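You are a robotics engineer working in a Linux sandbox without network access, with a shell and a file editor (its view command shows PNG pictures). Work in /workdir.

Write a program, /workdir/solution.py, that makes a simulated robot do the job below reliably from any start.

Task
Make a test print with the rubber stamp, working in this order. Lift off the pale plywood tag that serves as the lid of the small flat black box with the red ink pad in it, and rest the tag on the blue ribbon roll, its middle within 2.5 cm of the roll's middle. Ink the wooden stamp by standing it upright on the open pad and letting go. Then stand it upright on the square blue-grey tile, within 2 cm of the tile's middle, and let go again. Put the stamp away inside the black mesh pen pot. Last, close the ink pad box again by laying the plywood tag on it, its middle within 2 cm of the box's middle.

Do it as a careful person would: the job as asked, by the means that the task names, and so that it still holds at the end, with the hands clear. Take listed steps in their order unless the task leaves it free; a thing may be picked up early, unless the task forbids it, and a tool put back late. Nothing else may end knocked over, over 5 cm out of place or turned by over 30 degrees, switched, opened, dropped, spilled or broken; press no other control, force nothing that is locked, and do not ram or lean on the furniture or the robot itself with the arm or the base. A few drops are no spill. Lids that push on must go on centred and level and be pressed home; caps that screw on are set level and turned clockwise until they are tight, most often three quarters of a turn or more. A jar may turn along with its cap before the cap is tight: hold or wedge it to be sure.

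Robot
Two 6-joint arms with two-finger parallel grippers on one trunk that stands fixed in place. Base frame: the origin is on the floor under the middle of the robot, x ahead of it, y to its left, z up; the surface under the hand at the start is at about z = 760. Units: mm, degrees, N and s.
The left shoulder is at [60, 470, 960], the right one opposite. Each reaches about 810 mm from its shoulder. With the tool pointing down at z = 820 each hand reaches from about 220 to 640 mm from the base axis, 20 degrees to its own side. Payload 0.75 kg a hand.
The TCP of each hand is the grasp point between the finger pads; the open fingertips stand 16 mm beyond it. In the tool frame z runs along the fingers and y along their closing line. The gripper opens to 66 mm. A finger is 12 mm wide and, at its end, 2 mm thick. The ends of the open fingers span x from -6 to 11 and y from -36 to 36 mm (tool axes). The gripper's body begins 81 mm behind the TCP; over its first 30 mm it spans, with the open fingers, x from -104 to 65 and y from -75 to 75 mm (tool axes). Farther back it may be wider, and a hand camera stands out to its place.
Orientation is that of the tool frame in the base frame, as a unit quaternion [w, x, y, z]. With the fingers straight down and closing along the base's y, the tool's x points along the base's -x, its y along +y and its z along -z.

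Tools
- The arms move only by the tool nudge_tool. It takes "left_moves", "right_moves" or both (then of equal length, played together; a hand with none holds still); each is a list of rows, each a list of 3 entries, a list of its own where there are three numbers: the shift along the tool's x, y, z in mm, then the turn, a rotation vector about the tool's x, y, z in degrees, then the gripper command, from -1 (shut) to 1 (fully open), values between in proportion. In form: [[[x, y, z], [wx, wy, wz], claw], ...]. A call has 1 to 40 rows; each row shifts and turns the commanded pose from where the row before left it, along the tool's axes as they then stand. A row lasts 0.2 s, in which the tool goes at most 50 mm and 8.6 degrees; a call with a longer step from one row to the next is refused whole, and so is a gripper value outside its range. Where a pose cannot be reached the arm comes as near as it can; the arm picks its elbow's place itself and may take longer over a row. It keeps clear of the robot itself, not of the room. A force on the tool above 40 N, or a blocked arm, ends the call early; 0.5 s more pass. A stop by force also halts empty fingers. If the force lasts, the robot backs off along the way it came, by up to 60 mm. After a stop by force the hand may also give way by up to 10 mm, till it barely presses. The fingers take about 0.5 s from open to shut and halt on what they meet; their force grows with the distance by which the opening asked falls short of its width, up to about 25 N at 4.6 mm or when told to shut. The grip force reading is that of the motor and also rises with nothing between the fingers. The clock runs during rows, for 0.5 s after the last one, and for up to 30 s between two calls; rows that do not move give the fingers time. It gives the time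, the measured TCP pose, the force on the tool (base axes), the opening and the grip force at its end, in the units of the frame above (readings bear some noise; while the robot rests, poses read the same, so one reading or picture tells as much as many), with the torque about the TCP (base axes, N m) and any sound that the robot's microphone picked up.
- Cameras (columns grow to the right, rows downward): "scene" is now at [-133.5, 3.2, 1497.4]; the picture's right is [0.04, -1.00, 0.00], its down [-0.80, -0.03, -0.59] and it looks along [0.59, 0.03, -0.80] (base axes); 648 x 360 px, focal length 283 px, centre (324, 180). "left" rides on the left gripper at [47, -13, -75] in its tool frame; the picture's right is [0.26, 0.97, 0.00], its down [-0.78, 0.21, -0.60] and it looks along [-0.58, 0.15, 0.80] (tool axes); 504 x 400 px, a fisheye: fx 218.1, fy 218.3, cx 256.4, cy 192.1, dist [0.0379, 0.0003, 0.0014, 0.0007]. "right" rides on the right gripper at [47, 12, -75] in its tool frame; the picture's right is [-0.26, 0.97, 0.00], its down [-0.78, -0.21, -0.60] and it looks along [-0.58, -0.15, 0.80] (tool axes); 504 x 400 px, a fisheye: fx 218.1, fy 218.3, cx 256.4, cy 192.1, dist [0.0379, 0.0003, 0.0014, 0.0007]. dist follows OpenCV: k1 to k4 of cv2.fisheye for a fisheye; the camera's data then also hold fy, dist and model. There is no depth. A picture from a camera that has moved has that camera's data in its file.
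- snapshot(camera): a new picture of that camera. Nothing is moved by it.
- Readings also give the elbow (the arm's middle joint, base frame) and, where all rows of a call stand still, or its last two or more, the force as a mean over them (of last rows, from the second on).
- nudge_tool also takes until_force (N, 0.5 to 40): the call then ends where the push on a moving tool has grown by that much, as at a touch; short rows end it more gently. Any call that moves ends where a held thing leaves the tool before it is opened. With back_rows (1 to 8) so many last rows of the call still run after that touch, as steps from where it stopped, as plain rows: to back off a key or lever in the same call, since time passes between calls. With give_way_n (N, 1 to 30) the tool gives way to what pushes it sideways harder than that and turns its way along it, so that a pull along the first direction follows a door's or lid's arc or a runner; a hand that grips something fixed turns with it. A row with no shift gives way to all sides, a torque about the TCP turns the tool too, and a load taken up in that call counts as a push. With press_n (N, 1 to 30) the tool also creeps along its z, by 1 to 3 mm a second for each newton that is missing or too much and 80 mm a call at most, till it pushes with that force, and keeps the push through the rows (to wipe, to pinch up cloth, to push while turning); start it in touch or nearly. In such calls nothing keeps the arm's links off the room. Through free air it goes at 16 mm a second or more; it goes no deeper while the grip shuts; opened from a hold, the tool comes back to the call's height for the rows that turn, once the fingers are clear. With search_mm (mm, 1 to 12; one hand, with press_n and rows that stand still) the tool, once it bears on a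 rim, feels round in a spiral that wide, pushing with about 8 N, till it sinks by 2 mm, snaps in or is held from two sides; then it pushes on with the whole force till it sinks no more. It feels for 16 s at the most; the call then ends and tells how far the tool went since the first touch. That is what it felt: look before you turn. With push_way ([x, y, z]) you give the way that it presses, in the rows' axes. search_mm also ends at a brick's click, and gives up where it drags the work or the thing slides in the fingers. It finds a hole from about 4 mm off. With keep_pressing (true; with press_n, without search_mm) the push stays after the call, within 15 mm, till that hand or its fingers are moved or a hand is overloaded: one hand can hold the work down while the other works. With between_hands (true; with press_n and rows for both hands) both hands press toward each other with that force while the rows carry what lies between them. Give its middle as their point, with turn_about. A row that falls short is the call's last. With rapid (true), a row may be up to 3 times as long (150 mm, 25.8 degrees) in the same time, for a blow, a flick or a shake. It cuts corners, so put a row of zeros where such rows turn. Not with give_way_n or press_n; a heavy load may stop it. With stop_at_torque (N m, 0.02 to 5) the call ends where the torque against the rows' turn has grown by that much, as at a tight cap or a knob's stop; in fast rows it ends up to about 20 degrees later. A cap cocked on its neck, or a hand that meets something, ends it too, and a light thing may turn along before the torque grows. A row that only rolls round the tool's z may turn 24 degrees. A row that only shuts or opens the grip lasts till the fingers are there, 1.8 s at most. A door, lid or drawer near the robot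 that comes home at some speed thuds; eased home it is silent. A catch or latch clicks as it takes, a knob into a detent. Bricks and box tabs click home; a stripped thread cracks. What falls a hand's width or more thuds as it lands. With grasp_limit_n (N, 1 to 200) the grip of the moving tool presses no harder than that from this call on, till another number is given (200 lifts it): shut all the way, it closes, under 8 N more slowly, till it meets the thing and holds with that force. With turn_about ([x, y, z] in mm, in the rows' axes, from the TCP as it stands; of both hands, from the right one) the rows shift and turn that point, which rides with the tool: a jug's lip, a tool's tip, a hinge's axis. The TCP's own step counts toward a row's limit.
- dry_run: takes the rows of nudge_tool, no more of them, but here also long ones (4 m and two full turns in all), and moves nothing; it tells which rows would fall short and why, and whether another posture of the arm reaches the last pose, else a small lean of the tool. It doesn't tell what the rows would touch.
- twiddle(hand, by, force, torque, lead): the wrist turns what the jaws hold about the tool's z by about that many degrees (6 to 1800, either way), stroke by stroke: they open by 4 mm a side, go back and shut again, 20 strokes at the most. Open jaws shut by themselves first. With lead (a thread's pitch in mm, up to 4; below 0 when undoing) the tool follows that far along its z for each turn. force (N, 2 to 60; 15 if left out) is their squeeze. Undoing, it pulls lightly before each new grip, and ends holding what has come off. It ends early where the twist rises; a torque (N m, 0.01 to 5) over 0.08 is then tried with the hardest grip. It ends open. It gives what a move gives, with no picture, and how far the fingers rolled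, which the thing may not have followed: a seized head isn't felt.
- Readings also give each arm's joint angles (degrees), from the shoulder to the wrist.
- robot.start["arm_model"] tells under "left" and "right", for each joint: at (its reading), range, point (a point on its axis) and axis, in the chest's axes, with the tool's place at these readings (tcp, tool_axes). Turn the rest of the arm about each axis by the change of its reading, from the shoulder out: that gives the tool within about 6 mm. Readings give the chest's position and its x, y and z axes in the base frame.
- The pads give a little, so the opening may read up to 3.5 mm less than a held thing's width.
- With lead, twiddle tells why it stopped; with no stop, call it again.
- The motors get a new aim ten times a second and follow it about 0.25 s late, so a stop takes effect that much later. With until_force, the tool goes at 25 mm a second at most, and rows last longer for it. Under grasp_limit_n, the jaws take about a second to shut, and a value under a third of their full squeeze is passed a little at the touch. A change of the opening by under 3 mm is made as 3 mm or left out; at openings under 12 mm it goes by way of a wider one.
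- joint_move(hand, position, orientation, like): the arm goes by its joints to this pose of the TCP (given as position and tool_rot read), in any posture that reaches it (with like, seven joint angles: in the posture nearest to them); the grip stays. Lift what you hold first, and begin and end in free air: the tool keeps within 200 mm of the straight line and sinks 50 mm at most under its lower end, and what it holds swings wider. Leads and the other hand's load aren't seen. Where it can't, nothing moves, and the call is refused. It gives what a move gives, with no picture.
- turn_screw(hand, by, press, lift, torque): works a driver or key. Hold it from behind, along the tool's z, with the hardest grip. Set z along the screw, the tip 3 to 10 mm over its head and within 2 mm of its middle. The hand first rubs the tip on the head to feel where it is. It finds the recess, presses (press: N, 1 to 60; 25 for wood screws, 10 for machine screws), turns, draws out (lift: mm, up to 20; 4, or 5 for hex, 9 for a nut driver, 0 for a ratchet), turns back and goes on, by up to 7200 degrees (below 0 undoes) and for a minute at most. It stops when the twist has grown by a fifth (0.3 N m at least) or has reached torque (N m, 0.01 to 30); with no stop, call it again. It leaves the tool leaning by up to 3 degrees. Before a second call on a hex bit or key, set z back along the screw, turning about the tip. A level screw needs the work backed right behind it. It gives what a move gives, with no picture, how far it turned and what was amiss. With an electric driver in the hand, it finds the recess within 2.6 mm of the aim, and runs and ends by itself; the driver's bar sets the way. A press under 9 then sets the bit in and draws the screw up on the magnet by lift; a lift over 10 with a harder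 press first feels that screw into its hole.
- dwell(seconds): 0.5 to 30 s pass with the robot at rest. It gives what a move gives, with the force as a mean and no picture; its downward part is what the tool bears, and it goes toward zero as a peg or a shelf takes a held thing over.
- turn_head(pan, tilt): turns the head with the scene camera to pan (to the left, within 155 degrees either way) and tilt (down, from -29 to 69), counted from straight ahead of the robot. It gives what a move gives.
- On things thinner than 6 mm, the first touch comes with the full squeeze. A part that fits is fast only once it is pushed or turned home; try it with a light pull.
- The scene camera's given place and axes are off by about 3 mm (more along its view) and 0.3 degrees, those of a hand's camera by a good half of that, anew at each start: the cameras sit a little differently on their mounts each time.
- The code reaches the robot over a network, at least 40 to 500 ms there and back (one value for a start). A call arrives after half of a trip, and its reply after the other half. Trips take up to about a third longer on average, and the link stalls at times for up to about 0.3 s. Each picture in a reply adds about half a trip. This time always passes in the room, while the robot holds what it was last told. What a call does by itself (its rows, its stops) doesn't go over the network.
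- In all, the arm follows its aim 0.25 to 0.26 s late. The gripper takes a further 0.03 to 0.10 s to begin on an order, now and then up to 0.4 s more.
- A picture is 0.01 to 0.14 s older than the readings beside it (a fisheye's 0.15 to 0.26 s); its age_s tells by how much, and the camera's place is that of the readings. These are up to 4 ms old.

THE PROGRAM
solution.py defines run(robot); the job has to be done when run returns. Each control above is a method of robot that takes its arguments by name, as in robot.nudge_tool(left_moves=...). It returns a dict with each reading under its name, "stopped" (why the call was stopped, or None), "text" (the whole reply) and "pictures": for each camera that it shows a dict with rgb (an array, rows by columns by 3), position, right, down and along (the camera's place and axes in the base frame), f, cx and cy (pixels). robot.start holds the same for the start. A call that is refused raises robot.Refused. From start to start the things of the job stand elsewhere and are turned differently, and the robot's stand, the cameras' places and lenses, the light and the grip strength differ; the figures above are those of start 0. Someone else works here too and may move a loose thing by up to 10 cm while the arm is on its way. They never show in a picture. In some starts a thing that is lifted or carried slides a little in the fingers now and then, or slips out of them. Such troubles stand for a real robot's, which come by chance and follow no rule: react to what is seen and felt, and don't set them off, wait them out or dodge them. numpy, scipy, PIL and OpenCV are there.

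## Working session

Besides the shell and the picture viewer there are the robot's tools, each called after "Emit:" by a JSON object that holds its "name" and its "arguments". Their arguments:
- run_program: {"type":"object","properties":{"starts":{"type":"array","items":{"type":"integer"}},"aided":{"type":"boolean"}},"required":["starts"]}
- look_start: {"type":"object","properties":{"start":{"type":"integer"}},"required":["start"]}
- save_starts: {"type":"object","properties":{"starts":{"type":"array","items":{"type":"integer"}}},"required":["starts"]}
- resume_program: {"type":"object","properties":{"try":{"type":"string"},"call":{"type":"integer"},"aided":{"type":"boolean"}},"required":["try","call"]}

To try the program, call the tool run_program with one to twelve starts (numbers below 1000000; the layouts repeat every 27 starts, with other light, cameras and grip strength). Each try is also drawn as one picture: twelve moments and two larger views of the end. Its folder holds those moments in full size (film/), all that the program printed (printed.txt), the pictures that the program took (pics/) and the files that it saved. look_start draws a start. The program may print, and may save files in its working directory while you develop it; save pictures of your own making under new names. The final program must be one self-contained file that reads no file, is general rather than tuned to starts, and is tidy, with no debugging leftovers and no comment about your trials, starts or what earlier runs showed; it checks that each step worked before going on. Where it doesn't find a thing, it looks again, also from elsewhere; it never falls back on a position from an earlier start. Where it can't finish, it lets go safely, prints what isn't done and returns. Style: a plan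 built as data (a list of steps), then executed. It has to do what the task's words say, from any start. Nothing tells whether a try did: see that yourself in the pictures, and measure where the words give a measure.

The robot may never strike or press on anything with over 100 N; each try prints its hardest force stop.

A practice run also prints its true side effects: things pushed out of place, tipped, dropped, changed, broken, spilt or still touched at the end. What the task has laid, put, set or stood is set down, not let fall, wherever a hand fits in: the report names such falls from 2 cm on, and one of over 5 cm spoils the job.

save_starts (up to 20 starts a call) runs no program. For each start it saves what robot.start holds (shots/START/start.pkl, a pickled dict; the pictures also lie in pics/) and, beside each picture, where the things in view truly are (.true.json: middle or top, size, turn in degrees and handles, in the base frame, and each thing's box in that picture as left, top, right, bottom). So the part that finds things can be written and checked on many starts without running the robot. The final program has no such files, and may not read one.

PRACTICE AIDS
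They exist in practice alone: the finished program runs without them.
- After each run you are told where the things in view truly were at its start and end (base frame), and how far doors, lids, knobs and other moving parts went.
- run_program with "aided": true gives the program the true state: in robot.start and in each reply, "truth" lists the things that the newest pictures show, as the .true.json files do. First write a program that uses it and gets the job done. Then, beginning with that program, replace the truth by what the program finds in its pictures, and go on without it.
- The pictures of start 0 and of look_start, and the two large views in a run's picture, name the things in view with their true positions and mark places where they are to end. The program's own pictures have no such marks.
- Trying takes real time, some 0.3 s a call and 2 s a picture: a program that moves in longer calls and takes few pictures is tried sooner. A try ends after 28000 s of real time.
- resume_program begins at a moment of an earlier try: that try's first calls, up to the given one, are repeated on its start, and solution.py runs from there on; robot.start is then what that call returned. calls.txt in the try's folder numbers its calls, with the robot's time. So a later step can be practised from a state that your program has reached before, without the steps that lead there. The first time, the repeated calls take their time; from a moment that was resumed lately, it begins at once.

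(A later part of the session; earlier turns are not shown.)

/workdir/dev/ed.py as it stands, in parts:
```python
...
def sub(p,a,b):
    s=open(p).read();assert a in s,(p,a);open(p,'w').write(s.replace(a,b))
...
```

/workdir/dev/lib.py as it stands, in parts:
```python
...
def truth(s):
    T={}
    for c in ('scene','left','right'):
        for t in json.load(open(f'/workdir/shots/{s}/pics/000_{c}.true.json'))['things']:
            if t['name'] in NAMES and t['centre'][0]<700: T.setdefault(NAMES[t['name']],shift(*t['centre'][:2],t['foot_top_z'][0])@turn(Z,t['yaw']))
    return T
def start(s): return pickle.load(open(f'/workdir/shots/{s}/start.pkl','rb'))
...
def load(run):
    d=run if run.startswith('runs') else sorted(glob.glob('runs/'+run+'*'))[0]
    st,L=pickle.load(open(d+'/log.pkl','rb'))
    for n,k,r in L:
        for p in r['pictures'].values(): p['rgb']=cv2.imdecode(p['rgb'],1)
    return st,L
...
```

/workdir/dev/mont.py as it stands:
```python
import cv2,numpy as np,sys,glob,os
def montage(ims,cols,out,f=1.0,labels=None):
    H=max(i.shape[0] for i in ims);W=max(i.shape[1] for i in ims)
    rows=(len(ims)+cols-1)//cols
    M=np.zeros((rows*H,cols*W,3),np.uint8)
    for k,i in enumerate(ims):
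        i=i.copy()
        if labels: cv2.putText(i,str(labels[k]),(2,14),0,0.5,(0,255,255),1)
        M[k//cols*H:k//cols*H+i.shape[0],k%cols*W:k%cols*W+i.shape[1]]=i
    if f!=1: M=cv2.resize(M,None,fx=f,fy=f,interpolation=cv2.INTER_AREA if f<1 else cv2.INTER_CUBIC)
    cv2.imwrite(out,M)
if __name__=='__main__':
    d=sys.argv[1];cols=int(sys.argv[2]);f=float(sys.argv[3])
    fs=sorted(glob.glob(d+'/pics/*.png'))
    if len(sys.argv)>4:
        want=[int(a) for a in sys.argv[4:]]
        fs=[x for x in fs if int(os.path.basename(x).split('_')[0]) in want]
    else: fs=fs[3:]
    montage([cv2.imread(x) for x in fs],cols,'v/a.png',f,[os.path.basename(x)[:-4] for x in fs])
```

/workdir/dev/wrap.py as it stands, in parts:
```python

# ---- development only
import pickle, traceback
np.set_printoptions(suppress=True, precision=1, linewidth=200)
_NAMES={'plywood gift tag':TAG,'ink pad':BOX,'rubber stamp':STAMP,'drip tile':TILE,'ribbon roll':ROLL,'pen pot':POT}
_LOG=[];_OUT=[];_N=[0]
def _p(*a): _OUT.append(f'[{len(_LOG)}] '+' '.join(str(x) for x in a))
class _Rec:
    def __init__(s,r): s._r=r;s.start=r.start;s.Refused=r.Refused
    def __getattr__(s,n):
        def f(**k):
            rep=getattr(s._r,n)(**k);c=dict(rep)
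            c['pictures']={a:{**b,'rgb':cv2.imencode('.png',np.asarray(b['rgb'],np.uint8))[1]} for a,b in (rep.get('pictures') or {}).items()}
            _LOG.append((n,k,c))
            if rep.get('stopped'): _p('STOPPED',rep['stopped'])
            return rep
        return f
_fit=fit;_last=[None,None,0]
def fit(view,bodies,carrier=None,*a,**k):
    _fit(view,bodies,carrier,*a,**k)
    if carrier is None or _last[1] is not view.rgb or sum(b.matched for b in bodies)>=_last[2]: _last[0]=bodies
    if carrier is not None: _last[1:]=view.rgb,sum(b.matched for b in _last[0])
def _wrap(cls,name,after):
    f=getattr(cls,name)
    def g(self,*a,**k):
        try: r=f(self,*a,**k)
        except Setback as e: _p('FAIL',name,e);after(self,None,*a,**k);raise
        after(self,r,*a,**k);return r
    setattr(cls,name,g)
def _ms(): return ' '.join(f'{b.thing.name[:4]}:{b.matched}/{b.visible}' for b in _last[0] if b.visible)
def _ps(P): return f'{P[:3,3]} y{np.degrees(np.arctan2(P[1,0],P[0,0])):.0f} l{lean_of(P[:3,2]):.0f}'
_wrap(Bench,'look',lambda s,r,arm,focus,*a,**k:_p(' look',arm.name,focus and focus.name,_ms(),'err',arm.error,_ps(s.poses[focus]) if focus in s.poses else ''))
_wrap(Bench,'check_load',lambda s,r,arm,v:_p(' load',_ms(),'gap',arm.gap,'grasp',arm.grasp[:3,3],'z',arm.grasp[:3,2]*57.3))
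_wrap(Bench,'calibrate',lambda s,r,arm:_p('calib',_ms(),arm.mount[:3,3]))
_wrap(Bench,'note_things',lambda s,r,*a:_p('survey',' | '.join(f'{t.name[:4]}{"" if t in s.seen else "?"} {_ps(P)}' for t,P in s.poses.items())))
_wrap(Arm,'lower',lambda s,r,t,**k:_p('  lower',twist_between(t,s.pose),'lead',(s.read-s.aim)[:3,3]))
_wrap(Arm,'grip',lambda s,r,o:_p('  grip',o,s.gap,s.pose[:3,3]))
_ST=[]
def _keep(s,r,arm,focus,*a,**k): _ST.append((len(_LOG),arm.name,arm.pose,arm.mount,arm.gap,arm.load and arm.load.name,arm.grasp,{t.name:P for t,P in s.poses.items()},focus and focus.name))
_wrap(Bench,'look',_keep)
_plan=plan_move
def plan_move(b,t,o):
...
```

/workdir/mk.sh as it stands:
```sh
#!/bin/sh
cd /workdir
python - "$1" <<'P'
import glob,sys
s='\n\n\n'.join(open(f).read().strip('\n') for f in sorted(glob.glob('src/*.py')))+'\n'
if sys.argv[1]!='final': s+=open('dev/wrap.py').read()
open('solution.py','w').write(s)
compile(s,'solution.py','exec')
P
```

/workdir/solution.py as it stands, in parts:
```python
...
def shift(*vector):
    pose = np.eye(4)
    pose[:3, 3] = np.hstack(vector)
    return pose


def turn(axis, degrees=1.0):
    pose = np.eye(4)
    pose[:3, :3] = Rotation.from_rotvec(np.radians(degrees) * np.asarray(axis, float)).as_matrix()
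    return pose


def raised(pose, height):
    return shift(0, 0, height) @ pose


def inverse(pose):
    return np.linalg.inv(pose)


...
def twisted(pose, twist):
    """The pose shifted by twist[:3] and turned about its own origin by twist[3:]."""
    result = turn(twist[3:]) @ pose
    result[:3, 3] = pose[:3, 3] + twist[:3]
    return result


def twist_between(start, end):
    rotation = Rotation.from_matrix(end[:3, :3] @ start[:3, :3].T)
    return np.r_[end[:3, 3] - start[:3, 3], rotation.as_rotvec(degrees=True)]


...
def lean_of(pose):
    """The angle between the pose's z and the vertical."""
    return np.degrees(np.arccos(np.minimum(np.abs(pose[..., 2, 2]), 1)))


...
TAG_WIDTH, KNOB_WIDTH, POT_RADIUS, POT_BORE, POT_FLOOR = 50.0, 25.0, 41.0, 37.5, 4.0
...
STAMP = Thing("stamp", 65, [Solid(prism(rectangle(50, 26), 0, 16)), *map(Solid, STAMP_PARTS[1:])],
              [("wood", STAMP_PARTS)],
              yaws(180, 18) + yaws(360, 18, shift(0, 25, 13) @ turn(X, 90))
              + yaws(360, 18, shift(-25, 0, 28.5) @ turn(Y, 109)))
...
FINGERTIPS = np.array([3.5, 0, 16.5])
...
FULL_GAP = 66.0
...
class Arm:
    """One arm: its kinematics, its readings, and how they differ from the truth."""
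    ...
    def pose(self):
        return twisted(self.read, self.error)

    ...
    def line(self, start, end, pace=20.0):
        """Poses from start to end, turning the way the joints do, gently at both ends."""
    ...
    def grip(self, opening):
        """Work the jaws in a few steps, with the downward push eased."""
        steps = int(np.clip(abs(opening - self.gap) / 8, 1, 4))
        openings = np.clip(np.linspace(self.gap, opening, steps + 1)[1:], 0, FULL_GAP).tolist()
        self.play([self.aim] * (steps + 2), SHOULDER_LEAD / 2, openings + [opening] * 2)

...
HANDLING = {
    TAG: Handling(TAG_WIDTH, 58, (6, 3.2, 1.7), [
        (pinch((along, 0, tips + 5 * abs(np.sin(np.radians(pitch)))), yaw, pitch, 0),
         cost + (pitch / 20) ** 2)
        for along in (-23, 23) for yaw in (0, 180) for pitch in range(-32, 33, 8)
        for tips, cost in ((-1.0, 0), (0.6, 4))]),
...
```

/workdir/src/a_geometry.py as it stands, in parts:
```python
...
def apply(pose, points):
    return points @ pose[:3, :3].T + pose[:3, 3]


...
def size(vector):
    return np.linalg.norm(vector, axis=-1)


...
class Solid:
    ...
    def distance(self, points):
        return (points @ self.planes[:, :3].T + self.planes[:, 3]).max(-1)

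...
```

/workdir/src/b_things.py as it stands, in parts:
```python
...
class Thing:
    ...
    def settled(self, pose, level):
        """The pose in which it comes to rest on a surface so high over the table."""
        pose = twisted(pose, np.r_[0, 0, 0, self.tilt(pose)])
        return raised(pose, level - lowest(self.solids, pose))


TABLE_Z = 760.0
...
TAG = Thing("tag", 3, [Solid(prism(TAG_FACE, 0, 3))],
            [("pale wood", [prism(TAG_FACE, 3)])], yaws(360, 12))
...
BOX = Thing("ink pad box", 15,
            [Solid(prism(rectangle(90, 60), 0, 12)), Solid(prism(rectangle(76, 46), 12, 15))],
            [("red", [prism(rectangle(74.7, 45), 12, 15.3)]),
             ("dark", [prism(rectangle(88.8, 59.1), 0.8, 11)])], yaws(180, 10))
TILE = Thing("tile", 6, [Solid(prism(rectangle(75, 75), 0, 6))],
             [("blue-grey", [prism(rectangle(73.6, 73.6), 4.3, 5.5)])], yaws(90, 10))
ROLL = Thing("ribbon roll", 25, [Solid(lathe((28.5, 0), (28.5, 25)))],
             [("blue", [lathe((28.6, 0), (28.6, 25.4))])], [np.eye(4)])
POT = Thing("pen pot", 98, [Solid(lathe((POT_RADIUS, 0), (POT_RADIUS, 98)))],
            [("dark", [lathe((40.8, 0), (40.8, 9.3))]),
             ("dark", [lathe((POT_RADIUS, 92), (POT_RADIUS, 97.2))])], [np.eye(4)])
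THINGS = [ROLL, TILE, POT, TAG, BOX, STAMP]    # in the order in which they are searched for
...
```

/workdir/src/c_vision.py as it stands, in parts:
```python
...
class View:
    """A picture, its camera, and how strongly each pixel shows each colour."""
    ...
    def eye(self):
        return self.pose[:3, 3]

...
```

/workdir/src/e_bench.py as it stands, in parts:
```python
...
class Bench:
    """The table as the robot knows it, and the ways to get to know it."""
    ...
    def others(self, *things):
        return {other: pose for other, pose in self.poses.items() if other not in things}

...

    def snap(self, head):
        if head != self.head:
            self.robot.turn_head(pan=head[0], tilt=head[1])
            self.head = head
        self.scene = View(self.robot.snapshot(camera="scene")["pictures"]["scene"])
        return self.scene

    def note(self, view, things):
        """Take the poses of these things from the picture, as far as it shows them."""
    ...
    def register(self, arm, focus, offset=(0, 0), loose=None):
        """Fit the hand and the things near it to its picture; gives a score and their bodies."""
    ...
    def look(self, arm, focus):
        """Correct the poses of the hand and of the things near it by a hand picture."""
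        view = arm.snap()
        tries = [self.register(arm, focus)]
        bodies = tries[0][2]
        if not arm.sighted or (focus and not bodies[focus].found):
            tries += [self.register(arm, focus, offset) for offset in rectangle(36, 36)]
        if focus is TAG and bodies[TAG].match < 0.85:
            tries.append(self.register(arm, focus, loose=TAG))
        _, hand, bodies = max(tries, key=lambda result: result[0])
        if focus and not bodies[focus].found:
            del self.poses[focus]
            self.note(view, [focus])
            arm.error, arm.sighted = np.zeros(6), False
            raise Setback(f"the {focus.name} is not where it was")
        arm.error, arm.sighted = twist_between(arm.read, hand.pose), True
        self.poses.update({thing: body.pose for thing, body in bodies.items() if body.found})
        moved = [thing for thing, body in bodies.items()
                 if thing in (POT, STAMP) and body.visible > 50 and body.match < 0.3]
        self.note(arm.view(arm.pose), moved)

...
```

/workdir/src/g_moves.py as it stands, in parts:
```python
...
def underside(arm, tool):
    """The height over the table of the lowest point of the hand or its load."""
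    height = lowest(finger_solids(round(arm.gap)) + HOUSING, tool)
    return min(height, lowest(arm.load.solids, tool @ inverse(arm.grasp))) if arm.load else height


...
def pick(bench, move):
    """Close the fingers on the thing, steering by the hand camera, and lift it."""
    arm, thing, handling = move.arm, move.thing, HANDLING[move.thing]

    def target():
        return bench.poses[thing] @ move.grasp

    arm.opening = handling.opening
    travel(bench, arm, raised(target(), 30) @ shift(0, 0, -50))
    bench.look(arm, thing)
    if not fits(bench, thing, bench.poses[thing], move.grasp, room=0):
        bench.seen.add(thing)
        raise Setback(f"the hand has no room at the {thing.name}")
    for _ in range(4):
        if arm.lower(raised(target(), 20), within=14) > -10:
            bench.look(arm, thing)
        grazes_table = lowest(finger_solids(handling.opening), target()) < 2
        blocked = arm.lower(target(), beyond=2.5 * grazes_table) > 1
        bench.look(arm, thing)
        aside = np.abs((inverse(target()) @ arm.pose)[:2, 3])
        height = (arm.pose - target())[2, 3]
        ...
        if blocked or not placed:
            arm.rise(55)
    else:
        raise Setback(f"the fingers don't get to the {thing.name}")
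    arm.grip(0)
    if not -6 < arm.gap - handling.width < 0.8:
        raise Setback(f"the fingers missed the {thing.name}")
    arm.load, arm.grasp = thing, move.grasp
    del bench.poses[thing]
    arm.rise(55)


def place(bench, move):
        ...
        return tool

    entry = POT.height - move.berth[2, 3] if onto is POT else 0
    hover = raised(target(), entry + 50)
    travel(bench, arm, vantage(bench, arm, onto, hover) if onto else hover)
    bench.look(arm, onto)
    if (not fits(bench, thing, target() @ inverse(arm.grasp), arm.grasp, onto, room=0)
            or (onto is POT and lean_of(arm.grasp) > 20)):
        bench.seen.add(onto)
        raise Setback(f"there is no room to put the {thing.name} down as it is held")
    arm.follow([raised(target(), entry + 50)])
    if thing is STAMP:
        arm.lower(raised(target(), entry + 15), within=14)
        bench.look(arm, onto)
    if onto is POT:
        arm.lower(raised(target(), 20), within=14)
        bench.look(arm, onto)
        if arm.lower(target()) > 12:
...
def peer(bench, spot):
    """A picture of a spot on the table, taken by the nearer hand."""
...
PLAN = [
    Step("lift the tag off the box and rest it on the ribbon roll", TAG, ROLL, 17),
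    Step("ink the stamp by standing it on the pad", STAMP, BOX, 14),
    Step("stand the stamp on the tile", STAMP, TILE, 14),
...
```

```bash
        if view is None:
            names = " and the ".join(thing.name for thing in step.missing(bench))
            raise Setback(f"can't find the {names}")
        bench.note(view, [thing for thing in THINGS
                          if thing not in bench.seen and not bench.holder(thing)
                          and (thing in step.missing(bench) or not view.close)])


# -------------------------------------------------------------------- the job

@dataclass
class Step:
    text: str
    thing: Thing
    onto: Thing
    within: float            # how far from the middle of its support the thing may be seen
    lasting: bool = False    # whether it still has to hold at the end

    def holds(self, bench):
        if self.thing not in bench.seen or self.onto not in bench.poses:
            return False
        pose = inverse(bench.poses[self.onto]) @ bench.poses[self.thing]
        stands = lean_of(pose) < 10 and self.thing not in bench.fallen
        return size(pose[:2, 3]) < self.within and (stands or self.onto is POT)

    def missing(self, bench):
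        """The things that have to be found before anything can be done about this step."""
        return [] if self.holds(bench) else [thing for thing in (self.thing, self.onto)
                                             if thing not in bench.seen and not bench.holder(thing)]


PLAN = [
    Step("lift the tag off the box and rest it on the ribbon roll", TAG, ROLL, 17),
    Step("ink the stamp by standing it on the pad", STAMP, BOX, 14),
    Step("stand the stamp on the tile", STAMP, TILE, 14),
    Step("put the stamp into the pen pot", STAMP, POT, 30, lasting=True),
    Step("close the box with the tag", TAG, BOX, 13, lasting=True),
]
ROUNDS = 10    # moves and setbacks allowed for one step


def advance(bench, step):
    """Make one move toward the step's end."""
    bench.seen.clear()
    move = plan_move(bench, step.thing, step.onto)
    if move is None:
        for thing in {step.thing, step.onto} & set(bench.poses):
            bench.note(peer(bench, bench.poses[thing][:2, 3]), [thing])
        raise Setback(f"no hand can take the {step.thing.name} to the {step.onto.name}")
    if not move.arm.load:
        pick(bench, move)
    place(bench, move)


def carry_out(bench, step):
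    """Work on the step till it is seen to hold. Tells whether it does."""
    for rounds_left in range(ROUNDS, -1, -1):
        try:
            for arm in bench.arms:
                if not arm.load and arm.opening < KNOB_WIDTH:    # after a miss or a slip
                    arm.grip(HANDLING[step.thing].opening)
            survey(bench, step)
            if step.holds(bench):
                return True
            if rounds_left:
                advance(bench, step)
        except Setback as setback:
            print(f"Setback: {setback}")
            if isinstance(setback, Slip):
                bench.fallen.add(setback.thing)
    return False


def run(robot):
    bench, undone = Bench(robot), list(PLAN)
    try:
        for arm in bench.arms:
            with contextlib.suppress(Setback):
                arm.follow([arm.parking])
            arm.calibrate()
        while undone and carry_out(bench, undone[0]):
            print("Done:", undone.pop(0).text)
        if not undone:
            bench.seen.clear()
            undone = [step for step in PLAN if step.lasting and not carry_out(bench, step)]
    finally:
        withdraw(bench)
        for step in undone:
            print("Not done:", step.text)
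E
./mk.sh final && python -c "
import time;t=time.time()
exec(open('solution.py').read());print(time.time()-t)"; cat dev/t11.py
```

```text
0.4278120994567871
exec(open('dev/lib.py').read())
class R:
    def __init__(s,st): s.start=st
def desc(m,b,src):
    g=(b.poses[m.onto] if m.onto else np.eye(4))@m.berth
    j0=m.arm.joints(src@m.grasp);j1=m.arm.joints(g@m.grasp)
    return f"{m.arm.name[0]}{'' if m.onto else '*'} c{m.cost:.1f} p{lean_of(m.grasp[:3,2]):.0f} e{j0[2]:.0f}/{j1[2]:.0f} s{j0[5]:.0f}/{j1[5]:.0f}",g
for s in range(27):
    st=start(s);b=Bench(R(st));b.poses=truth(s);b.scene=View(st['pictures']['scene']);out=[];t0=time.time()
    for step in PLAN:
        for k in range(3):
            try: m=plan_move(b,step.thing,step.onto)
            except Setback as e: out.append(str(e));break
            d,g=desc(m,b,b.poses[step.thing]);out.append(d);b.poses[step.thing]=g
            if m.onto: break
    print(s,f'{time.time()-t0:.1f}s',' | '.join(out))
```

```bash
cd /workdir && cat > /tmp/e.py <<'E'
exec(open('dev/ed.py').read())
p='src/e_bench.py'
sub(p,'''    def snap(self, head):''','''    def forget(self, thing):
        del self.poses[thing]
        self.seen.discard(thing)

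    def snap(self, head):''')
sub(p,'''            del self.poses[focus]
            self.note(view''','''            self.forget(focus)
            self.note(view''')
sub(p,'''        moved = [thing''','''        self.seen.update(thing for thing in bodies if thing is focus)
        moved = [thing''')
p='src/g_moves.py'
sub(p,'''        bench.seen.add(thing)
        raise''','''        raise''')
sub(p,'''        bench.seen.add(onto)
''','')
sub(p,'''    bench.look(arm, thing)
    bench.seen.add(thing)
''','''    bench.look(arm, thing)
''')
sub(p,'    del bench.poses[thing]\n','    bench.forget(thing)\n')
sub(p,'''        for thing in {step.thing, step.onto} & set(bench.poses):
            bench.note(peer(bench, bench.poses[thing][:2, 3]), [thing])
''','''        for thing in (step.thing, step.onto):
            if thing in bench.poses:
                bench.note(peer(bench, bench.poses[thing][:2, 3]), [thing])
''')
sub(p,'arm.grip(HANDLING[step.thing].opening)','arm.grip(np.clip(arm.gap + 8, KNOB_WIDTH, FULL_GAP))')
# dev tools
open('dev/wrap.py','w').write('''

# ---- development only
import pickle, traceback, zlib
np.set_printoptions(suppress=True, precision=1, linewidth=200)
_LOG=[];_OUT=[]
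def _p(*a): _OUT.append(f'[{len(_LOG)}] '+' '.join(str(x) for x in a))
class _Rec:
    def __init__(s,r): s._r=r;s.start=r.start;s.Refused=r.Refused
    def __getattr__(s,n):
        def f(**k):
            rep=getattr(s._r,n)(**k);c=dict(rep)
            c['pictures']={a:{**b,'rgb':cv2.imencode('.png',np.asarray(b['rgb'],np.uint8))[1]} for a,b in (rep.get('pictures') or {}).items()}
            _LOG.append((n,k,c))
            if rep.get('stopped'): _p('STOPPED',rep['stopped'])
            return rep
        return f
_T=[];_fit=fit
def fit(view,bodies,*a,**k): _fit(view,bodies,*a,**k);_T.append(bodies)
def _wrap(cls,name,after):
    f=getattr(cls,name)
    def g(self,*a,**k):
        try: r=f(self,*a,**k)
        except Setback as e: after(self,None,*a,**k);raise
        after(self,r,*a,**k);return r
    setattr(cls,name,g)
def _ms(B): return ' '.join(f'{b.thing.name[:4]}:{b.matched}/{b.visible}' for b in B if b.visible)
def _ps(P): return f'{P[:3,3]} y{np.degrees(np.arctan2(P[1,0],P[0,0])):.0f} l{lean_of(P):.0f}'
_R=[];_ST=[]
_wrap(Bench,'register',lambda s,r,*a,**k:_R.append(r))
def _look(s,r,arm,focus,*a,**k):
    if _R: _p(' look',arm.name,focus and focus.name,_ms(max(_R,key=lambda x:x[0])[2].values()),f'x{len(_R)} err',arm.error,_ps(s.poses[focus]) if focus in s.poses else '')
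    _R.clear();_T.clear()
    _ST.append((len(_LOG),arm.name,arm.pose,arm.mount,arm.gap,arm.load and arm.load.name,arm.grasp,{t.name:P for t,P in s.poses.items()},focus and focus.name))
_wrap(Bench,'look',_look)
def _load(s,r):
    B=[b[0] for b in _T if b[0].thing is s.load and len(b)==1][-9:];_T.clear()
    _p(' load',_ms([max(B,key=lambda b:b.match)]),'gap',s.gap,'grasp',s.grasp[:3,3],'z',s.grasp[:3,2]*57.3)
_wrap(Arm,'check_load',_load)
_wrap(Arm,'calibrate',lambda s,r:_p('calib',_ms(_T[-1]),s.mount[:3,3]))
def _note(s,r,v,things):
    _T.clear()
    if things: _p('survey' if not v.close else 'handnote',' | '.join(f'{t.name[:4]}{"" if t in s.seen else "?"} {_ps(s.poses[t]) if t in s.poses else ""}' for t in things))
_wrap(Bench,'note',_note)
_wrap(Arm,'lower',lambda s,r,t,**k:_p('  lower',twist_between(t,s.pose),'lead',(s.read-s.aim)[:3,3]))
_wrap(Arm,'grip',lambda s,r,o:_p('  grip',o,s.gap,s.pose[:3,3]))
_plan=plan_move
def plan_move(b,t,o):
    m=_plan(b,t,o)
    _p('PLAN',*((m.arm.name,t.name,'->',m.onto and m.onto.name,f'cost {m.cost:.1f} grasp',m.grasp[:3,3],f'lean {lean_of(m.grasp):.0f}',_ps(m.berth)) if m else ('none',t.name)));return m
_print=print
def print(*a): _p(*a);_print(*a)
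_run=run;_RNG=[None]
def run(robot):
    _RNG[0]=np.random.default_rng(zlib.crc32(np.asarray(robot.start['pictures']['scene']['rgb']).tobytes()))
    try: _run(_Rec(robot))
    except Exception: _p(traceback.format_exc());_print(traceback.format_exc()[-600:])
    finally:
        pickle.dump((dict(robot.start),_LOG),open('log.pkl','wb'));pickle.dump(_ST,open('st.pkl','wb'));open('dbg.txt','w').write('\\n'.join(_OUT)+'\\n')
''')
open('mk.sh','w').write('''#!/bin/sh
cd /workdir
python - "$@" <<'P'
import glob,sys
s='\\n\\n\\n'.join(open(f).read().strip('\\n') for f in sorted(glob.glob('src/*.py')))+'\\n'
if sys.argv[1]!='final': s+=open('dev/wrap.py').read()
if len(sys.argv)>2: s+=f'_FAULTS=dict({sys.argv[2]})\\n'+open('dev/faults.py').read()
open('solution.py','w').write(s)
compile(s,'solution.py','exec')
P
''')
open('dev/faults.py','w').write('''
# practice faults: drops, wrong beliefs
_play=Arm.play;_left={}
def _draw(kind,p):
    if _left.setdefault(kind,_FAULTS.get('most',2))>0 and _RNG[0].random()<p:
        _left[kind]-=1;return True
def _fplay(s,poses,leads=0.0,openings=None):
    R=_RNG[0]
    if s.load and not openings and len(poses)>=8 and _draw('slip'+s.load.name,_FAULTS.get(s.load.name,0)):
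        k=int(R.integers(3,len(poses)-2));P=list(poses[:k]);L=list(np.broadcast_to(leads,len(poses))[:k])
        if s.load is STAMP and R.random()<_FAULTS.get('topple',0):
            S=P[-1]@inverse(s.grasp);ax=S[:3,0] if R.random()<.7 else S[:3,1];opts=[raised(twisted(P[-1],np.r_[0,0,0,ax*a]),15) for a in (60,-60)]
            P+=s.line(P[-1],max(opts,key=lambda Q:underside(s,Q)));L+=[0]*(len(P)-len(L))
            P+=P[-1:]*3;L+=[0]*3
        O=[0]*(len(P)-2)+[min(s.gap+12,66)]*4+[0]*5
        print(f'(practice: dropping the {s.load.name} from {underside(s,P[-1]):.0f} mm at {P[-1][:2,3].round()})')
        _play(s,P[:-2],L[:-2]);return _play(s,P[-2:]+P[-1:]*7,L[-2:]+L[-1:]*7,O[-9:])
    return _play(s,poses,leads,openings)
Arm.play=_fplay
_advance=advance
def advance(b,step):
    R=_RNG[0]
    for t in (step.thing,step.onto):
        if t in b.poses and _draw('move',_FAULTS.get('move',0)):
            a=R.random()*6.283;d=R.uniform(15,100)*np.array([np.cos(a),np.sin(a),0])
            b.poses[t]=twisted(b.poses[t],np.r_[d,0,0,R.uniform(-25,25)]);print(f'(practice: belief of {t.name} shifted by {d.round()})')
    return _advance(b,step)
_pick=pick
def pick(b,m):
    _pick(b,m);R=_RNG[0]
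    if _draw('slide',_FAULTS.get('slide',0)):
        v=R.uniform(-1,1,3)*(7,5*(m.thing is STAMP),20);m.arm.grasp=m.arm.grasp@shift(FINGERTIPS+(v[0],0,v[1]))@turn(Y,v[2])@shift(-FINGERTIPS);print(f'(practice: belief of grasp shifted by {v.round()})')
''')
sub('dev/t11.py','lean_of(m.grasp[:3,2])','lean_of(m.grasp)')
sub('dev/t11.py','''            try: m=plan_move(b,step.thing,step.onto)
            except Setback as e: out.append(str(e));break
''','''            m=plan_move(b,step.thing,step.onto)
            if not m: out.append('NONE');break
''')
E
python /tmp/e.py && ./mk.sh dev && python dev/t11.py; ls shots; nproc
```

```text
0 0.4s r c0.0 p0 e65/50 s47/43 | r c0.4 p0 e95/58 s48/-30 | r c0.0 p0 e58/71 s-45/-48 | r* c0.1 p0 e71/59 s27/14 | l c0.5 p0 e40/95 s58/48 | r c0.0 p0 e50/65 s43/47
1 0.4s r c0.0 p0 e50/56 s50/57 | r c0.7 p10 e108/52 s-45/54 | r c0.2 p10 e52/102 s54/55 | r* c0.1 p0 e96/59 s-46/-31 | l c0.5 p0 e40/61 s58/46 | r c0.0 p0 e56/50 s57/50
2 0.3s r c0.0 p0 e50/79 s50/50 | r c0.7 p10 e82/54 s57/-47 | r c0.2 p10 e54/56 s-47/-46 | r* c0.2 p10 e56/50 s-46/-59 | l c0.0 p0 e75/71 s-47/-46 | r c0.0 p0 e79/50 s50/50
3 0.4s r c0.0 p0 e51/76 s50/52 | r c0.7 p10 e117/52 s-48/54 | r c0.2 p10 e54/53 s-47/-39 | r* c0.2 p10 e51/70 s-55/-47 | l c0.0 p0 e60/69 s55/55 | r c0.0 p0 e76/51 s52/50
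4 0.5s l c0.5 p8 e40/105 s-58/-58 | r c1.7 p20 e111/50 s-83/48 | r c0.6 p20 e54/86 s-32/-30 | r* c0.0 p0 e66/51 s-48/-45 | l c0.3 p0 e51/50 s45/58 | l c0.5 p8 e105/40 s-58/-58
5 0.3s r c0.0 p0 e65/59 s39/44 | r c0.4 p0 e107/70 s-57/26 | r c0.2 p10 e80/56 s13/13 | r* c0.2 p10 e56/46 s-5/-8 | l c0.0 p0 e81/71 s29/22 | r c0.0 p0 e59/65 s44/39
6 0.4s r c0.7 p8 e58/41 s56/16 | r c0.7 p10 e95/53 s-49/54 | r c0.2 p10 e54/71 s-47/-43 | r* c0.0 p0 e60/68 s9/19 | l c0.0 p0 e51/82 s-51/-55 | r c0.7 p8 e41/58 s16/56
7 0.5s l c0.0 p0 e51/79 s-50/-56 | l c0.6 p10 e45/53 s20/-54 | r c1.8 p20 e37/98 s-7/-53 | r* c0.0 p0 e83/71 s-46/-45 | l c0.7 p6 e45/110 s-5/10 | l c0.0 p0 e79/51 s-56/-50
8 0.4s r c0.0 p0 e51/55 s50/50 | r c0.7 p10 e96/54 s54/-47 | r c0.2 p10 e57/79 s-13/-13 | r* c0.1 p0 e67/71 s5/15 | l c0.7 p6 e45/90 s-5/7 | r c0.0 p0 e55/51 s50/50
9 0.4s l c0.0 p0 e51/93 s-50/-55 | l c1.2 p20 e49/61 s35/-64 | r c1.5 p30 e49/67 s40/36 | r* c0.7 p10 e40/64 s4/-11 | l c0.0 p0 e68/92 s-48/-53 | l c0.0 p0 e93/51 s-55/-50
10 0.4s r c0.0 p0 e65/51 s47/45 | r c0.4 p0 e84/58 s53/-30 | r c0.2 p10 e70/49 s18/18 | r* c0.2 p10 e49/60 s-16/-2 | l c0.1 p0 e45/56 s-58/-55 | r c0.0 p0 e51/65 s45/47
11 0.5s r c0.5 p8 e40/56 s58/56 | l c1.3 p20 e46/44 s33/-64 | r c0.7 p20 e50/106 s48/56 | r* c0.1 p0 e91/51 s-58/-45 | l c0.0 p0 e51/91 s45/54 | r c0.5 p8 e56/40 s56/58
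12 0.4s r c0.0 p0 e65/82 s39/44 | r c0.4 p0 e106/70 s-57/26 | r c0.0 p0 e70/48 s-49/-43 | r* c0.1 p0 e48/60 s46/35 | l c0.1 p0 e60/83 s-35/-45 | r c0.0 p0 e82/65 s44/39
13 0.4s l c0.0 p0 e51/90 s-50/-46 | r c2.8 p30 e99/44 s92/-53 | r c1.5 p30 e49/72 s40/48 | r* c0.2 p10 e49/79 s-23/-14 | l c0.0 p0 e51/89 s-51/-56 | l c0.0 p0 e90/51 s-46/-50
14 0.4s r c0.2 p8 e58/45 s56/45 | r c0.6 p10 e96/53 s-37/54 | r c0.2 p10 e54/79 s-47/-41 | r* c0.0 p0 e70/56 s-34/-27 | l c0.0 p0 e56/63 s-47/-48 | r c0.2 p8 e45/58 s45/56
15 0.4s l c0.0 p0 e51/86 s-50/-47 | r c2.9 p30 e99/44 s94/-53 | l c1.9 p30 e79/42 s-40/-6 | l* c1.9 p30 e42/81 s-6/-62 | l c0.0 p0 e51/94 s45/48 | l c0.0 p0 e86/51 s-47/-50
16 0.4s r c0.2 p8 e58/48 s56/44 | r c0.7 p10 e108/54 s59/-47 | r c0.2 p10 e56/94 s-30/-31 | r* c0.1 p0 e86/68 s-39/-26 | l c0.0 p0 e51/71 s-36/-43 | r c0.2 p8 e48/58 s44/56
17 0.3s r c0.0 p0 e51/78 s50/43 | r c0.7 p10 e107/54 s57/-47 | r c0.2 p10 e57/50 s4/4 | r* c0.2 p10 e49/48 s-30/-45 | l c0.0 p0 e71/83 s45/46 | r c0.0 p0 e78/51 s43/50
18 0.4s l c0.5 p8 e40/87 s-58/-58 | r c1.5 p20 e101/50 s73/-50 | r c0.6 p20 e50/84 s-50/-48 | r* c0.0 p0 e66/68 s-1/4 | l c0.0 p0 e51/102 s-51/-54 | l c0.5 p8 e87/40 s-58/-58
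19 0.3s l c0.5 p8 e40/82 s-58/-54 | l c1.2 p20 e50/50 s56/-48 | r c0.7 p10 e39/106 s-9/-7 | r* c0.0 p0 e98/68 s-50/-41 | l c0.1 p0 e50/73 s24/36 | l c0.5 p8 e82/40 s-54/-58
20 0.5s l c0.6 p8 e40/103 s-58/-52 | l c1.3 p20 e45/44 s34/-64 | r c0.7 p20 e50/106 s-50/-54 | r* c0.0 p0 e91/51 s60/60 | l c0.0 p0 e51/91 s45/54 | l c0.6 p8 e103/40 s-52/-58
21 0.3s l c0.0 p0 e51/81 s-50/-43 | r c2.8 p30 e97/44 s93/-53 | r c2.9 p40 e60/46 s58/22 | l* c3.4 p40 e44/79 s-37/-89 | l c0.5 p0 e40/105 s-52/-43 | l c0.0 p0 e81/51 s-43/-50
22 0.4s r c0.0 p0 e50/78 s50/48 | r c0.7 p10 e89/52 s-48/54 | r c0.2 p10 e57/112 s-13/-14 | r* c0.3 p10 e112/46 s6/-8 | l c0.0 p0 e82/55 s44/46 | r c0.0 p0 e78/50 s48/50
23 0.4s r c0.0 p0 e50/81 s50/44 | r c0.7 p10 e116/52 s-46/54 | r c0.2 p10 e54/85 s-47/-43 | r* c0.0 p0 e77/56 s-50/-42 | l c0.2 p0 e56/51 s57/57 | r c0.0 p0 e81/50 s44/50
24 0.3s r c0.6 p8 e40/81 s58/50 | r c1.3 p20 e106/50 s67/-50 | r c0.7 p20 e50/91 s-50/-55 | r* c0.3 p10 e85/46 s-5/9 | l c0.0 p0 e82/105 s44/53 | r c0.6 p8 e81/40 s50/58
25 0.5s l c0.0 p0 e51/87 s-50/-47 | l c0.6 p10 e49/53 s28/-54 | r c1.6 p20 e37/84 s-7/-18 | r* c0.1 p0 e62/60 s4/-10 | l c0.0 p0 e60/90 s-50/-59 | l c0.0 p0 e87/51 s-47/-50
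26 0.4s l c0.0 p0 e50/82 s-50/-54 | l c0.6 p10 e50/52 s25/-54 | r c1.6 p20 e37/78 s-7/-8 | r* c1.8 p30 e84/45 s55/18 | l c0.0 p0 e99/78 s49/45 | l c0.0 p0 e82/50 s-54/-50
0
1
10
11
12
13
14
15
16
17
18
19
2
20
21
22
23
24
25
26
27
28
29
3
30
31
32
33
34
35
36
37
38
39
4
5
6
7
8
9
2
```

```bash
cd /workdir && cat > dev/t15.py <<'E'
# re-runs recorded hand looks and scene surveys with the present vision code
import collections
exec(open('dev/lib.py').read())
BY={t.name:t for t in THINGS}
class R:
    def __init__(s,st): s.start=st;s.next=None
    def snapshot(s,camera): return s.next
def records(d):
    st,L=load(d);r=R(st);b=Bench(r)
    for k,h,pose,mount,gap,ld,grasp,poses,focus in pickle.load(open(d+'/st.pkl','rb')):
        if L[k-1][0]!='snapshot' or h not in L[k-1][2]['pictures']: continue
        arm=b.arms[h=='right'];arm.read=pose;arm.error=np.zeros(6);arm.mount=mount;arm.gap=gap;arm.load=BY.get(ld);arm.grasp=grasp;arm.sighted=True
        b.poses={BY[n]:P for n,P in poses.items()};b.seen=set();r.next=L[k-1][2]
        if focus and BY[focus] not in b.poses: continue
        yield k,b,arm,BY.get(focus)
if __name__=='__main__':
    F=collections.defaultdict(list);D=collections.defaultdict(list);rng=np.random.default_rng(0)
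    for d in sorted(sum((glob.glob('runs/'+a+'*') for a in sys.argv[1:]),[])):
        for k,b,arm,focus in records(d):
            true=arm.pose;arm.snap();arm.error=rng.normal(size=6)*(2,2,2,.4,.4,.4)
            _,hand,B=b.register(arm,focus)
            for t,x in B.items():
                if t is focus or x.visible>50: F['focus' if t is focus else 'near',t.name].append((x.match,x.matched,x.visible,d[5:],k))
            if focus: D[focus.name].append(np.abs((inverse(B[focus].pose)@hand.pose-inverse(b.poses[focus])@true)[:3,3])*((1,1,1) if focus not in(POT,ROLL) else (0,0,1)))
    for k in sorted(F):
        v=sorted(F[k]);print(k,len(v),np.percentile([x[0] for x in v],[0,1,5,50]).round(2),[x[1:] for x in v[:3]])
    for k in D: print(k,np.median(D[k],0),np.max(D[k],0))
E
time python dev/t15.py 010 011
cat > dev/t16.py <<'E'
exec(open('dev/lib.py').read())
class R:
    def __init__(s,st): s.start=st
import re
E=[]
for d in sorted(sum((glob.glob('runs/'+a+'*') for a in sys.argv[1:]),[])):
    st,L=load(d);s=int(d.split('start')[1]);T=truth(s%27);b=Bench(R(st))
    v=View(next(r for n,k,r in L if n=='snapshot' and k['camera']=='scene')['pictures']['scene']);t0=time.time()
    b.note(v,THINGS)
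    print(d,f'{time.time()-t0:.1f}s',' '.join(f'{t.name[:4]} {size((b.poses[t]-T[t])[:3,3]):.0f}' if t in b.poses and t in T else t.name[:4]+'?' for t in THINGS),lean_of(b.poses[STAMP]).round())
E
python dev/t16.py 009 010 011
```

```text
('focus', 'ink pad box') 60 [0.67 0.67 0.75 0.97] [(175, 260, '011_start200', 51), (163, 242, '011_start202', 51), (182, 253, '010_start102', 50)]
('focus', 'pen pot') 80 [0.76 0.78 0.8  0.84] [(165, 217, '011_start203', 146), (192, 246, '010_start103', 141), (243, 308, '011_start211', 151)]
('focus', 'ribbon roll') 20 [0.77 0.78 0.81 0.94] [(67, 87, '011_start203', 21), (121, 149, '011_start206', 22), (125, 153, '011_start202', 21)]
('focus', 'stamp') 300 [0.62 0.69 0.73 0.87] [(85, 136, '011_start210', 60), (104, 154, '010_start105', 67), (83, 122, '011_start209', 124)]
('focus', 'tag') 160 [0.73 0.87 0.92 0.99] [(130, 177, '011_start205', 152), (153, 177, '011_start200', 162), (155, 177, '011_start203', 165)]
('focus', 'tile') 40 [0.75 0.76 0.8  0.96] [(66, 88, '010_start102', 74), (82, 105, '010_start102', 78), (101, 126, '011_start205', 81)]
('near', 'ink pad box') 494 [0.25 0.38 0.49 0.79] [(37, 150, '011_start202', 39), (42, 157, '011_start202', 43), (104, 342, '011_start210', 108)]
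('near', 'pen pot') 248 [0.45 0.51 0.64 0.92] [(64, 143, '010_start104', 51), (51, 108, '011_start203', 180), (36, 71, '011_start203', 51)]
('near', 'ribbon roll') 92 [0.06 0.12 0.16 0.59] [(3, 52, '010_start104', 65), (15, 119, '010_start101', 151), (15, 119, '010_start101', 154)]
('near', 'stamp') 87 [0.38 0.42 0.53 0.77] [(63, 165, '010_start107', 167), (41, 95, '011_start207', 152), (37, 76, '011_start200', 175)]
('near', 'tag') 188 [0.75 0.83 0.9  0.98] [(109, 145, '011_start200', 65), (65, 79, '011_start207', 52), (63, 76, '011_start210', 105)]
('near', 'tile') 269 [0.67 0.75 0.87 0.98] [(36, 54, '010_start103', 161), (64, 90, '011_start210', 72), (39, 54, '011_start211', 164)]
tag [0.05 0.09 0.1 ] [1.57 1.45 1.53]
ribbon roll [0.   0.   0.11] [0.   0.   0.68]
stamp [0.07 0.08 0.09] [1.2  2.77 1.87]
ink pad box [0.24 0.29 0.14] [1.23 1.69 0.69]
tile [0.27 0.24 0.1 ] [2.1  2.51 2.08]
pen pot [0.   0.   0.06] [0.   0.   0.88]
runs/009_start13 1.1s ribb 5 tile 6 pen  8 tag 3 ink ? stam 6 0.0
runs/009_start21 1.1s ribb 5 tile 11 pen  6 tag 9 ink  10 stam 11 0.0
runs/009_start22 1.0s ribb 4 tile 4 pen  3 tag 5 ink  5 stam 3 0.0
runs/009_start26 1.0s ribb 4 tile 3 pen  3 tag 2 ink  5 stam 4 0.0
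runs/009_start4 1.1s ribb 5 tile 7 pen  9 tag 6 ink  4 stam 3 0.0
runs/009_start9 1.1s ribb 5 tile 5 pen  10 tag 4 ink ? stam 2 0.0
runs/010_start101 1.2s ribb 6 tile 5 pen  8 tag 4 ink  3 stam 1 0.0
runs/010_start102 1.0s ribb 2 tile 5 pen  1 tag 1 ink  5 stam 1 0.0
runs/010_start103 1.1s ribb 6 tile 4 pen  5 tag 5 ink  2 stam 3 0.0
runs/010_start104 1.0s ribb 4 tile 8 pen  6 tag 5 ink  3 stam 5 0.0
runs/010_start105 1.1s ribb 5 tile 9 pen  8 tag 5 ink  4 stam 4 0.0
runs/010_start106 1.0s ribb 3 tile 5 pen  3 tag 2 ink  4 stam 6 0.0
runs/010_start107 1.1s ribb 10 tile 11 pen  12 tag 10 ink  8 stam 8 0.0
runs/010_start40 1.0s ribb 2 tile 4 pen  3 tag 6 ink  6 stam 5 0.0
runs/011_start200 1.1s ribb 13 tile 10 pen  13 tag 11 ink  10 stam 10 0.0
runs/011_start201 1.0s ribb 4 tile 5 pen  4 tag 4 ink  6 stam 4 0.0
runs/011_start202 1.0s ribb 3 tile 4 pen  4 tag 1 ink  3 stam 1 0.0
runs/011_start203 1.0s ribb 5 tile 8 pen  7 tag 5 ink  3 stam 8 0.0
runs/011_start204 1.0s ribb 6 tile 9 pen  7 tag 7 ink  9 stam 8 0.0
runs/011_start205 1.1s ribb 10 tile 14 pen  14 tag 10 ink  9 stam 7 0.0
runs/011_start206 1.0s ribb 4 tile 7 pen  8 tag 6 ink  6 stam 6 0.0
runs/011_start207 1.0s ribb 2 tile 2 pen  3 tag 4 ink  5 stam 4 0.0
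runs/011_start208 1.0s ribb 7 tile 9 pen  6 tag 5 ink  3 stam 6 0.0
runs/011_start209 1.0s ribb 5 tile 6 pen  6 tag 6 ink  8 stam 6 0.0
runs/011_start210 1.0s ribb 2 tile 2 pen  1 tag 1 ink  6 stam 2 0.0
runs/011_start211 1.1s ribb 9 tile 10 pen  9 tag 8 ink  5 stam 7 0.0
real	1m30.853s
user	1m29.650s
sys	0m0.301s
```

```bash
cd /workdir && cat > dev/t17.py <<'E'
exec(open('dev/lib.py').read())
class R:
    def __init__(s,st): s.start=st
def overlap(b,t,P,but=()):
    return min(o.distance(apply(inverse(Q)@P,t.skin)*(1,1,0)+(0,0,2)).min() for o,Q in b.others(t,*but).items() if o is not TAG or Q[2,3]<765)
def solve(b,steps):
    out=[]
    for step in steps:
        for k in range(5):
            m=plan_move(b,step.thing,step.onto)
            if not m: return False,out+[f'NONE {step.thing.name}->{step.onto.name}']
            g=(b.poses[m.onto] if m.onto else np.eye(4))@m.berth;out.append(f"{m.arm.name[0]}{'' if m.onto else '*'}c{m.cost:.0f}p{lean_of(m.grasp):.0f}l{lean_of(g):.0f}")
            b.poses[step.thing]=step.thing.settled(g,m.onto.height if m.onto and m.onto is not POT else 0)
            if m.onto: break
        else: return False,out+['LOOP']
    return True,out
mode=sys.argv[1];rng=np.random.default_rng(1);n=bad=0;tm=0
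for rep in range(int(sys.argv[2])):
  for s in range(27):
    st=start(s);b=Bench(R(st));b.poses=truth(s);b.scene=View(st['pictures']['scene']);steps=PLAN
    b.scene.colours={k:v*0 for k,v in b.scene.colours.items()}
    if mode=='move':
        t=[ROLL,TILE,POT,BOX,STAMP][rng.integers(5)]
        while 1:
            a=rng.random()*6.283;d=rng.uniform(40,100)*np.array([np.cos(a),np.sin(a),0]);P=twisted(b.poses[t],np.r_[d,0,0,rng.uniform(-25,25)])
            if overlap(b,t,P)>8 and P[0,3]>230: break
        if t is BOX: b.poses[TAG]=raised(P,15)
        b.poses[t]=P
    else:
        t=TAG if mode=='tag' else STAMP;i=[0,4][rng.integers(2)] if t is TAG else rng.integers(1,4)
        A=b.poses[[BOX,STAMP,BOX,TILE,ROLL][i]][:2,3];B=b.poses[PLAN[i].onto][:2,3]
        if i: b.poses[TAG]=raised(b.poses[ROLL]@turn(Z,rng.uniform(0,360)),25)
        if i==4: del b.poses[STAMP]
        while 1:
            xy=A+(B-A)*rng.random()+rng.normal(size=2)*30
            P=shift(xy,TABLE_Z)@turn(Z,rng.uniform(0,360))@t.rests[{'tag':0,'side':10,'end':30,'up':0}[mode]]
            if overlap(b,t,P)>1 and P[0,3]>220: break
        b.poses[t]=P;steps=PLAN[i:i+1]
    room=overlap(b,t,P);t0=time.time();ok,out=solve(b,steps);n+=1;bad+=not ok;tm=max(tm,time.time()-t0)
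    if not ok or len(sys.argv)>3: print(s,t.name,P[:2,3].round(),'z',P[:3,2].round(1),f'room {room:.0f} {time.time()-t0:.1f}s',' '.join(out))
print(mode,bad,'of',n,'fail; slowest',tm)
E
(python dev/t17.py move 6; python dev/t17.py tag 3 ) > /tmp/o1 2>&1 & (python dev/t17.py side 3; python dev/t17.py end 2; python dev/t17.py up 2) > /tmp/o2 2>&1; wait; cat /tmp/o1 /tmp/o2
```

```text
4 pen pot [405.  89.] z [0. 0. 1.] room 18 2.8s NONE tag->ribbon roll
23 ink pad box [493.  -8.] z [0. 0. 1.] room 10 1.4s NONE tag->ribbon roll
10 pen pot [497.  35.] z [0. 0. 1.] room 64 0.3s rc0p0l0 rc0p0l0 rc0p10l0 NONE stamp->pen pot
move 3 of 162 fail; slowest 2.81823992729187
9 tag [354. 102.] z [0. 0. 1.] room 6 1.8s NONE tag->ribbon roll
24 tag [336.  -4.] z [0. 0. 1.] room 4 1.8s NONE tag->ribbon roll
1 tag [326.  46.] z [0. 0. 1.] room 11 2.2s NONE tag->ribbon roll
13 tag [356.  41.] z [0. 0. 1.] room 1 2.1s NONE tag->ink pad box
21 tag [340.  24.] z [0. 0. 1.] room 5 2.1s NONE tag->ribbon roll
3 tag [346.   3.] z [0. 0. 1.] room 9 2.4s NONE tag->ink pad box
8 tag [355.   1.] z [0. 0. 1.] room 6 2.4s NONE tag->ribbon roll
15 tag [350. 129.] z [0. 0. 1.] room 4 0.7s NONE tag->ribbon roll
16 tag [391.  38.] z [0. 0. 1.] room 10 1.6s NONE tag->ink pad box
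18 tag [358.  68.] z [0. 0. 1.] room 3 2.1s NONE tag->ribbon roll
tag 10 of 81 fail; slowest 2.3836426734924316
2 stamp [376.  18.] z [1.  0.2 0. ] room 13 0.4s NONE stamp->pen pot
4 stamp [482. -40.] z [ 1.  -0.3  0. ] room 8 0.3s NONE stamp->pen pot
6 stamp [437. 121.] z [-0.9  0.4  0. ] room 36 0.9s NONE stamp->pen pot
17 stamp [495. -33.] z [0.6 0.8 0. ] room 1 0.2s NONE stamp->pen pot
18 stamp [369.  74.] z [ 1.  -0.2  0. ] room 16 0.5s NONE stamp->pen pot
25 stamp [335.  -3.] z [1.  0.1 0. ] room 3 0.7s NONE stamp->ink pad box
26 stamp [466.   1.] z [ 0.7 -0.7  0. ] room 5 0.2s NONE stamp->pen pot
4 stamp [358. -51.] z [0.1 1.  0. ] room 7 1.5s NONE stamp->tile
8 stamp [439. 123.] z [-0.9 -0.5  0. ] room 6 1.2s NONE stamp->pen pot
18 stamp [ 380. -105.] z [ 1.  -0.3  0. ] room 5 0.8s NONE stamp->tile
21 stamp [475. -59.] z [0.2 1.  0. ] room 16 0.4s NONE stamp->tile
0 stamp [360. -63.] z [0.9 0.3 0. ] room 2 0.7s NONE stamp->pen pot
8 stamp [ 543. -120.] z [-1.  -0.3  0. ] room 2 0.9s NONE stamp->tile
15 stamp [524. 108.] z [-0.3 -1.   0. ] room 5 0.3s NONE stamp->tile
17 stamp [ 490. -116.] z [1.  0.2 0. ] room 11 0.2s NONE stamp->pen pot
23 stamp [ 451. -122.] z [0.8 0.6 0. ] room 5 0.3s NONE stamp->pen pot
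side 16 of 81 fail; slowest 1.4916486740112305
2 stamp [427.  31.] z [ 0.3  0.9 -0.3] room 20 0.7s NONE stamp->pen pot
3 stamp [ 517. -112.] z [ 0.9 -0.2 -0.3] room 34 0.2s NONE stamp->pen pot
4 stamp [499. -71.] z [ 0.3  0.9 -0.3] room 18 0.2s NONE stamp->pen pot
8 stamp [448.   9.] z [-0.3  0.9 -0.3] room 16 0.7s NONE stamp->pen pot
9 stamp [402. -21.] z [ 0.9  0.2 -0.3] room 17 0.2s NONE stamp->tile
12 stamp [ 377. -194.] z [ 0.9 -0.2 -0.3] room 2 0.7s NONE stamp->ink pad box
14 stamp [509. -70.] z [-0.7 -0.6 -0.3] room 6 0.3s NONE stamp->tile
21 stamp [374. -47.] z [ 0.9  0.3 -0.3] room 37 0.2s NONE stamp->ink pad box
26 stamp [465.  97.] z [-0.9  0.1 -0.3] room 3 1.0s NONE stamp->pen pot
0 stamp [ 493. -165.] z [-0.9  0.1 -0.3] room 16 0.7s NONE stamp->tile
2 stamp [ 469. -140.] z [-0.6  0.8 -0.3] room 6 1.0s NONE stamp->tile
3 stamp [ 518. -141.] z [ 0.2  0.9 -0.3] room 16 0.3s NONE stamp->tile
4 stamp [503. -27.] z [ 0.2  0.9 -0.3] room 14 0.2s NONE stamp->pen pot
6 stamp [ 372. -135.] z [ 0.5 -0.8 -0.3] room 7 0.6s NONE stamp->tile
9 stamp [390.  96.] z [-0.9  0.2 -0.3] room 1 0.7s NONE stamp->tile
10 stamp [ 523. -155.] z [-0.5  0.8 -0.3] room 9 0.6s NONE stamp->tile
17 stamp [ 346. -112.] z [ 0.3  0.9 -0.3] room 11 0.9s NONE stamp->ink pad box
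19 stamp [382. -55.] z [ 0.9 -0.  -0.3] room 12 0.2s NONE stamp->ink pad box
21 stamp [433. 129.] z [-0.9  0.3 -0.3] room 35 0.8s NONE stamp->pen pot
22 stamp [335. -28.] z [ 0.6  0.7 -0.3] room 17 0.8s NONE stamp->pen pot
end 20 of 54 fail; slowest 1.3286571502685547
up 0 of 54 fail; slowest 1.0103306770324707
```

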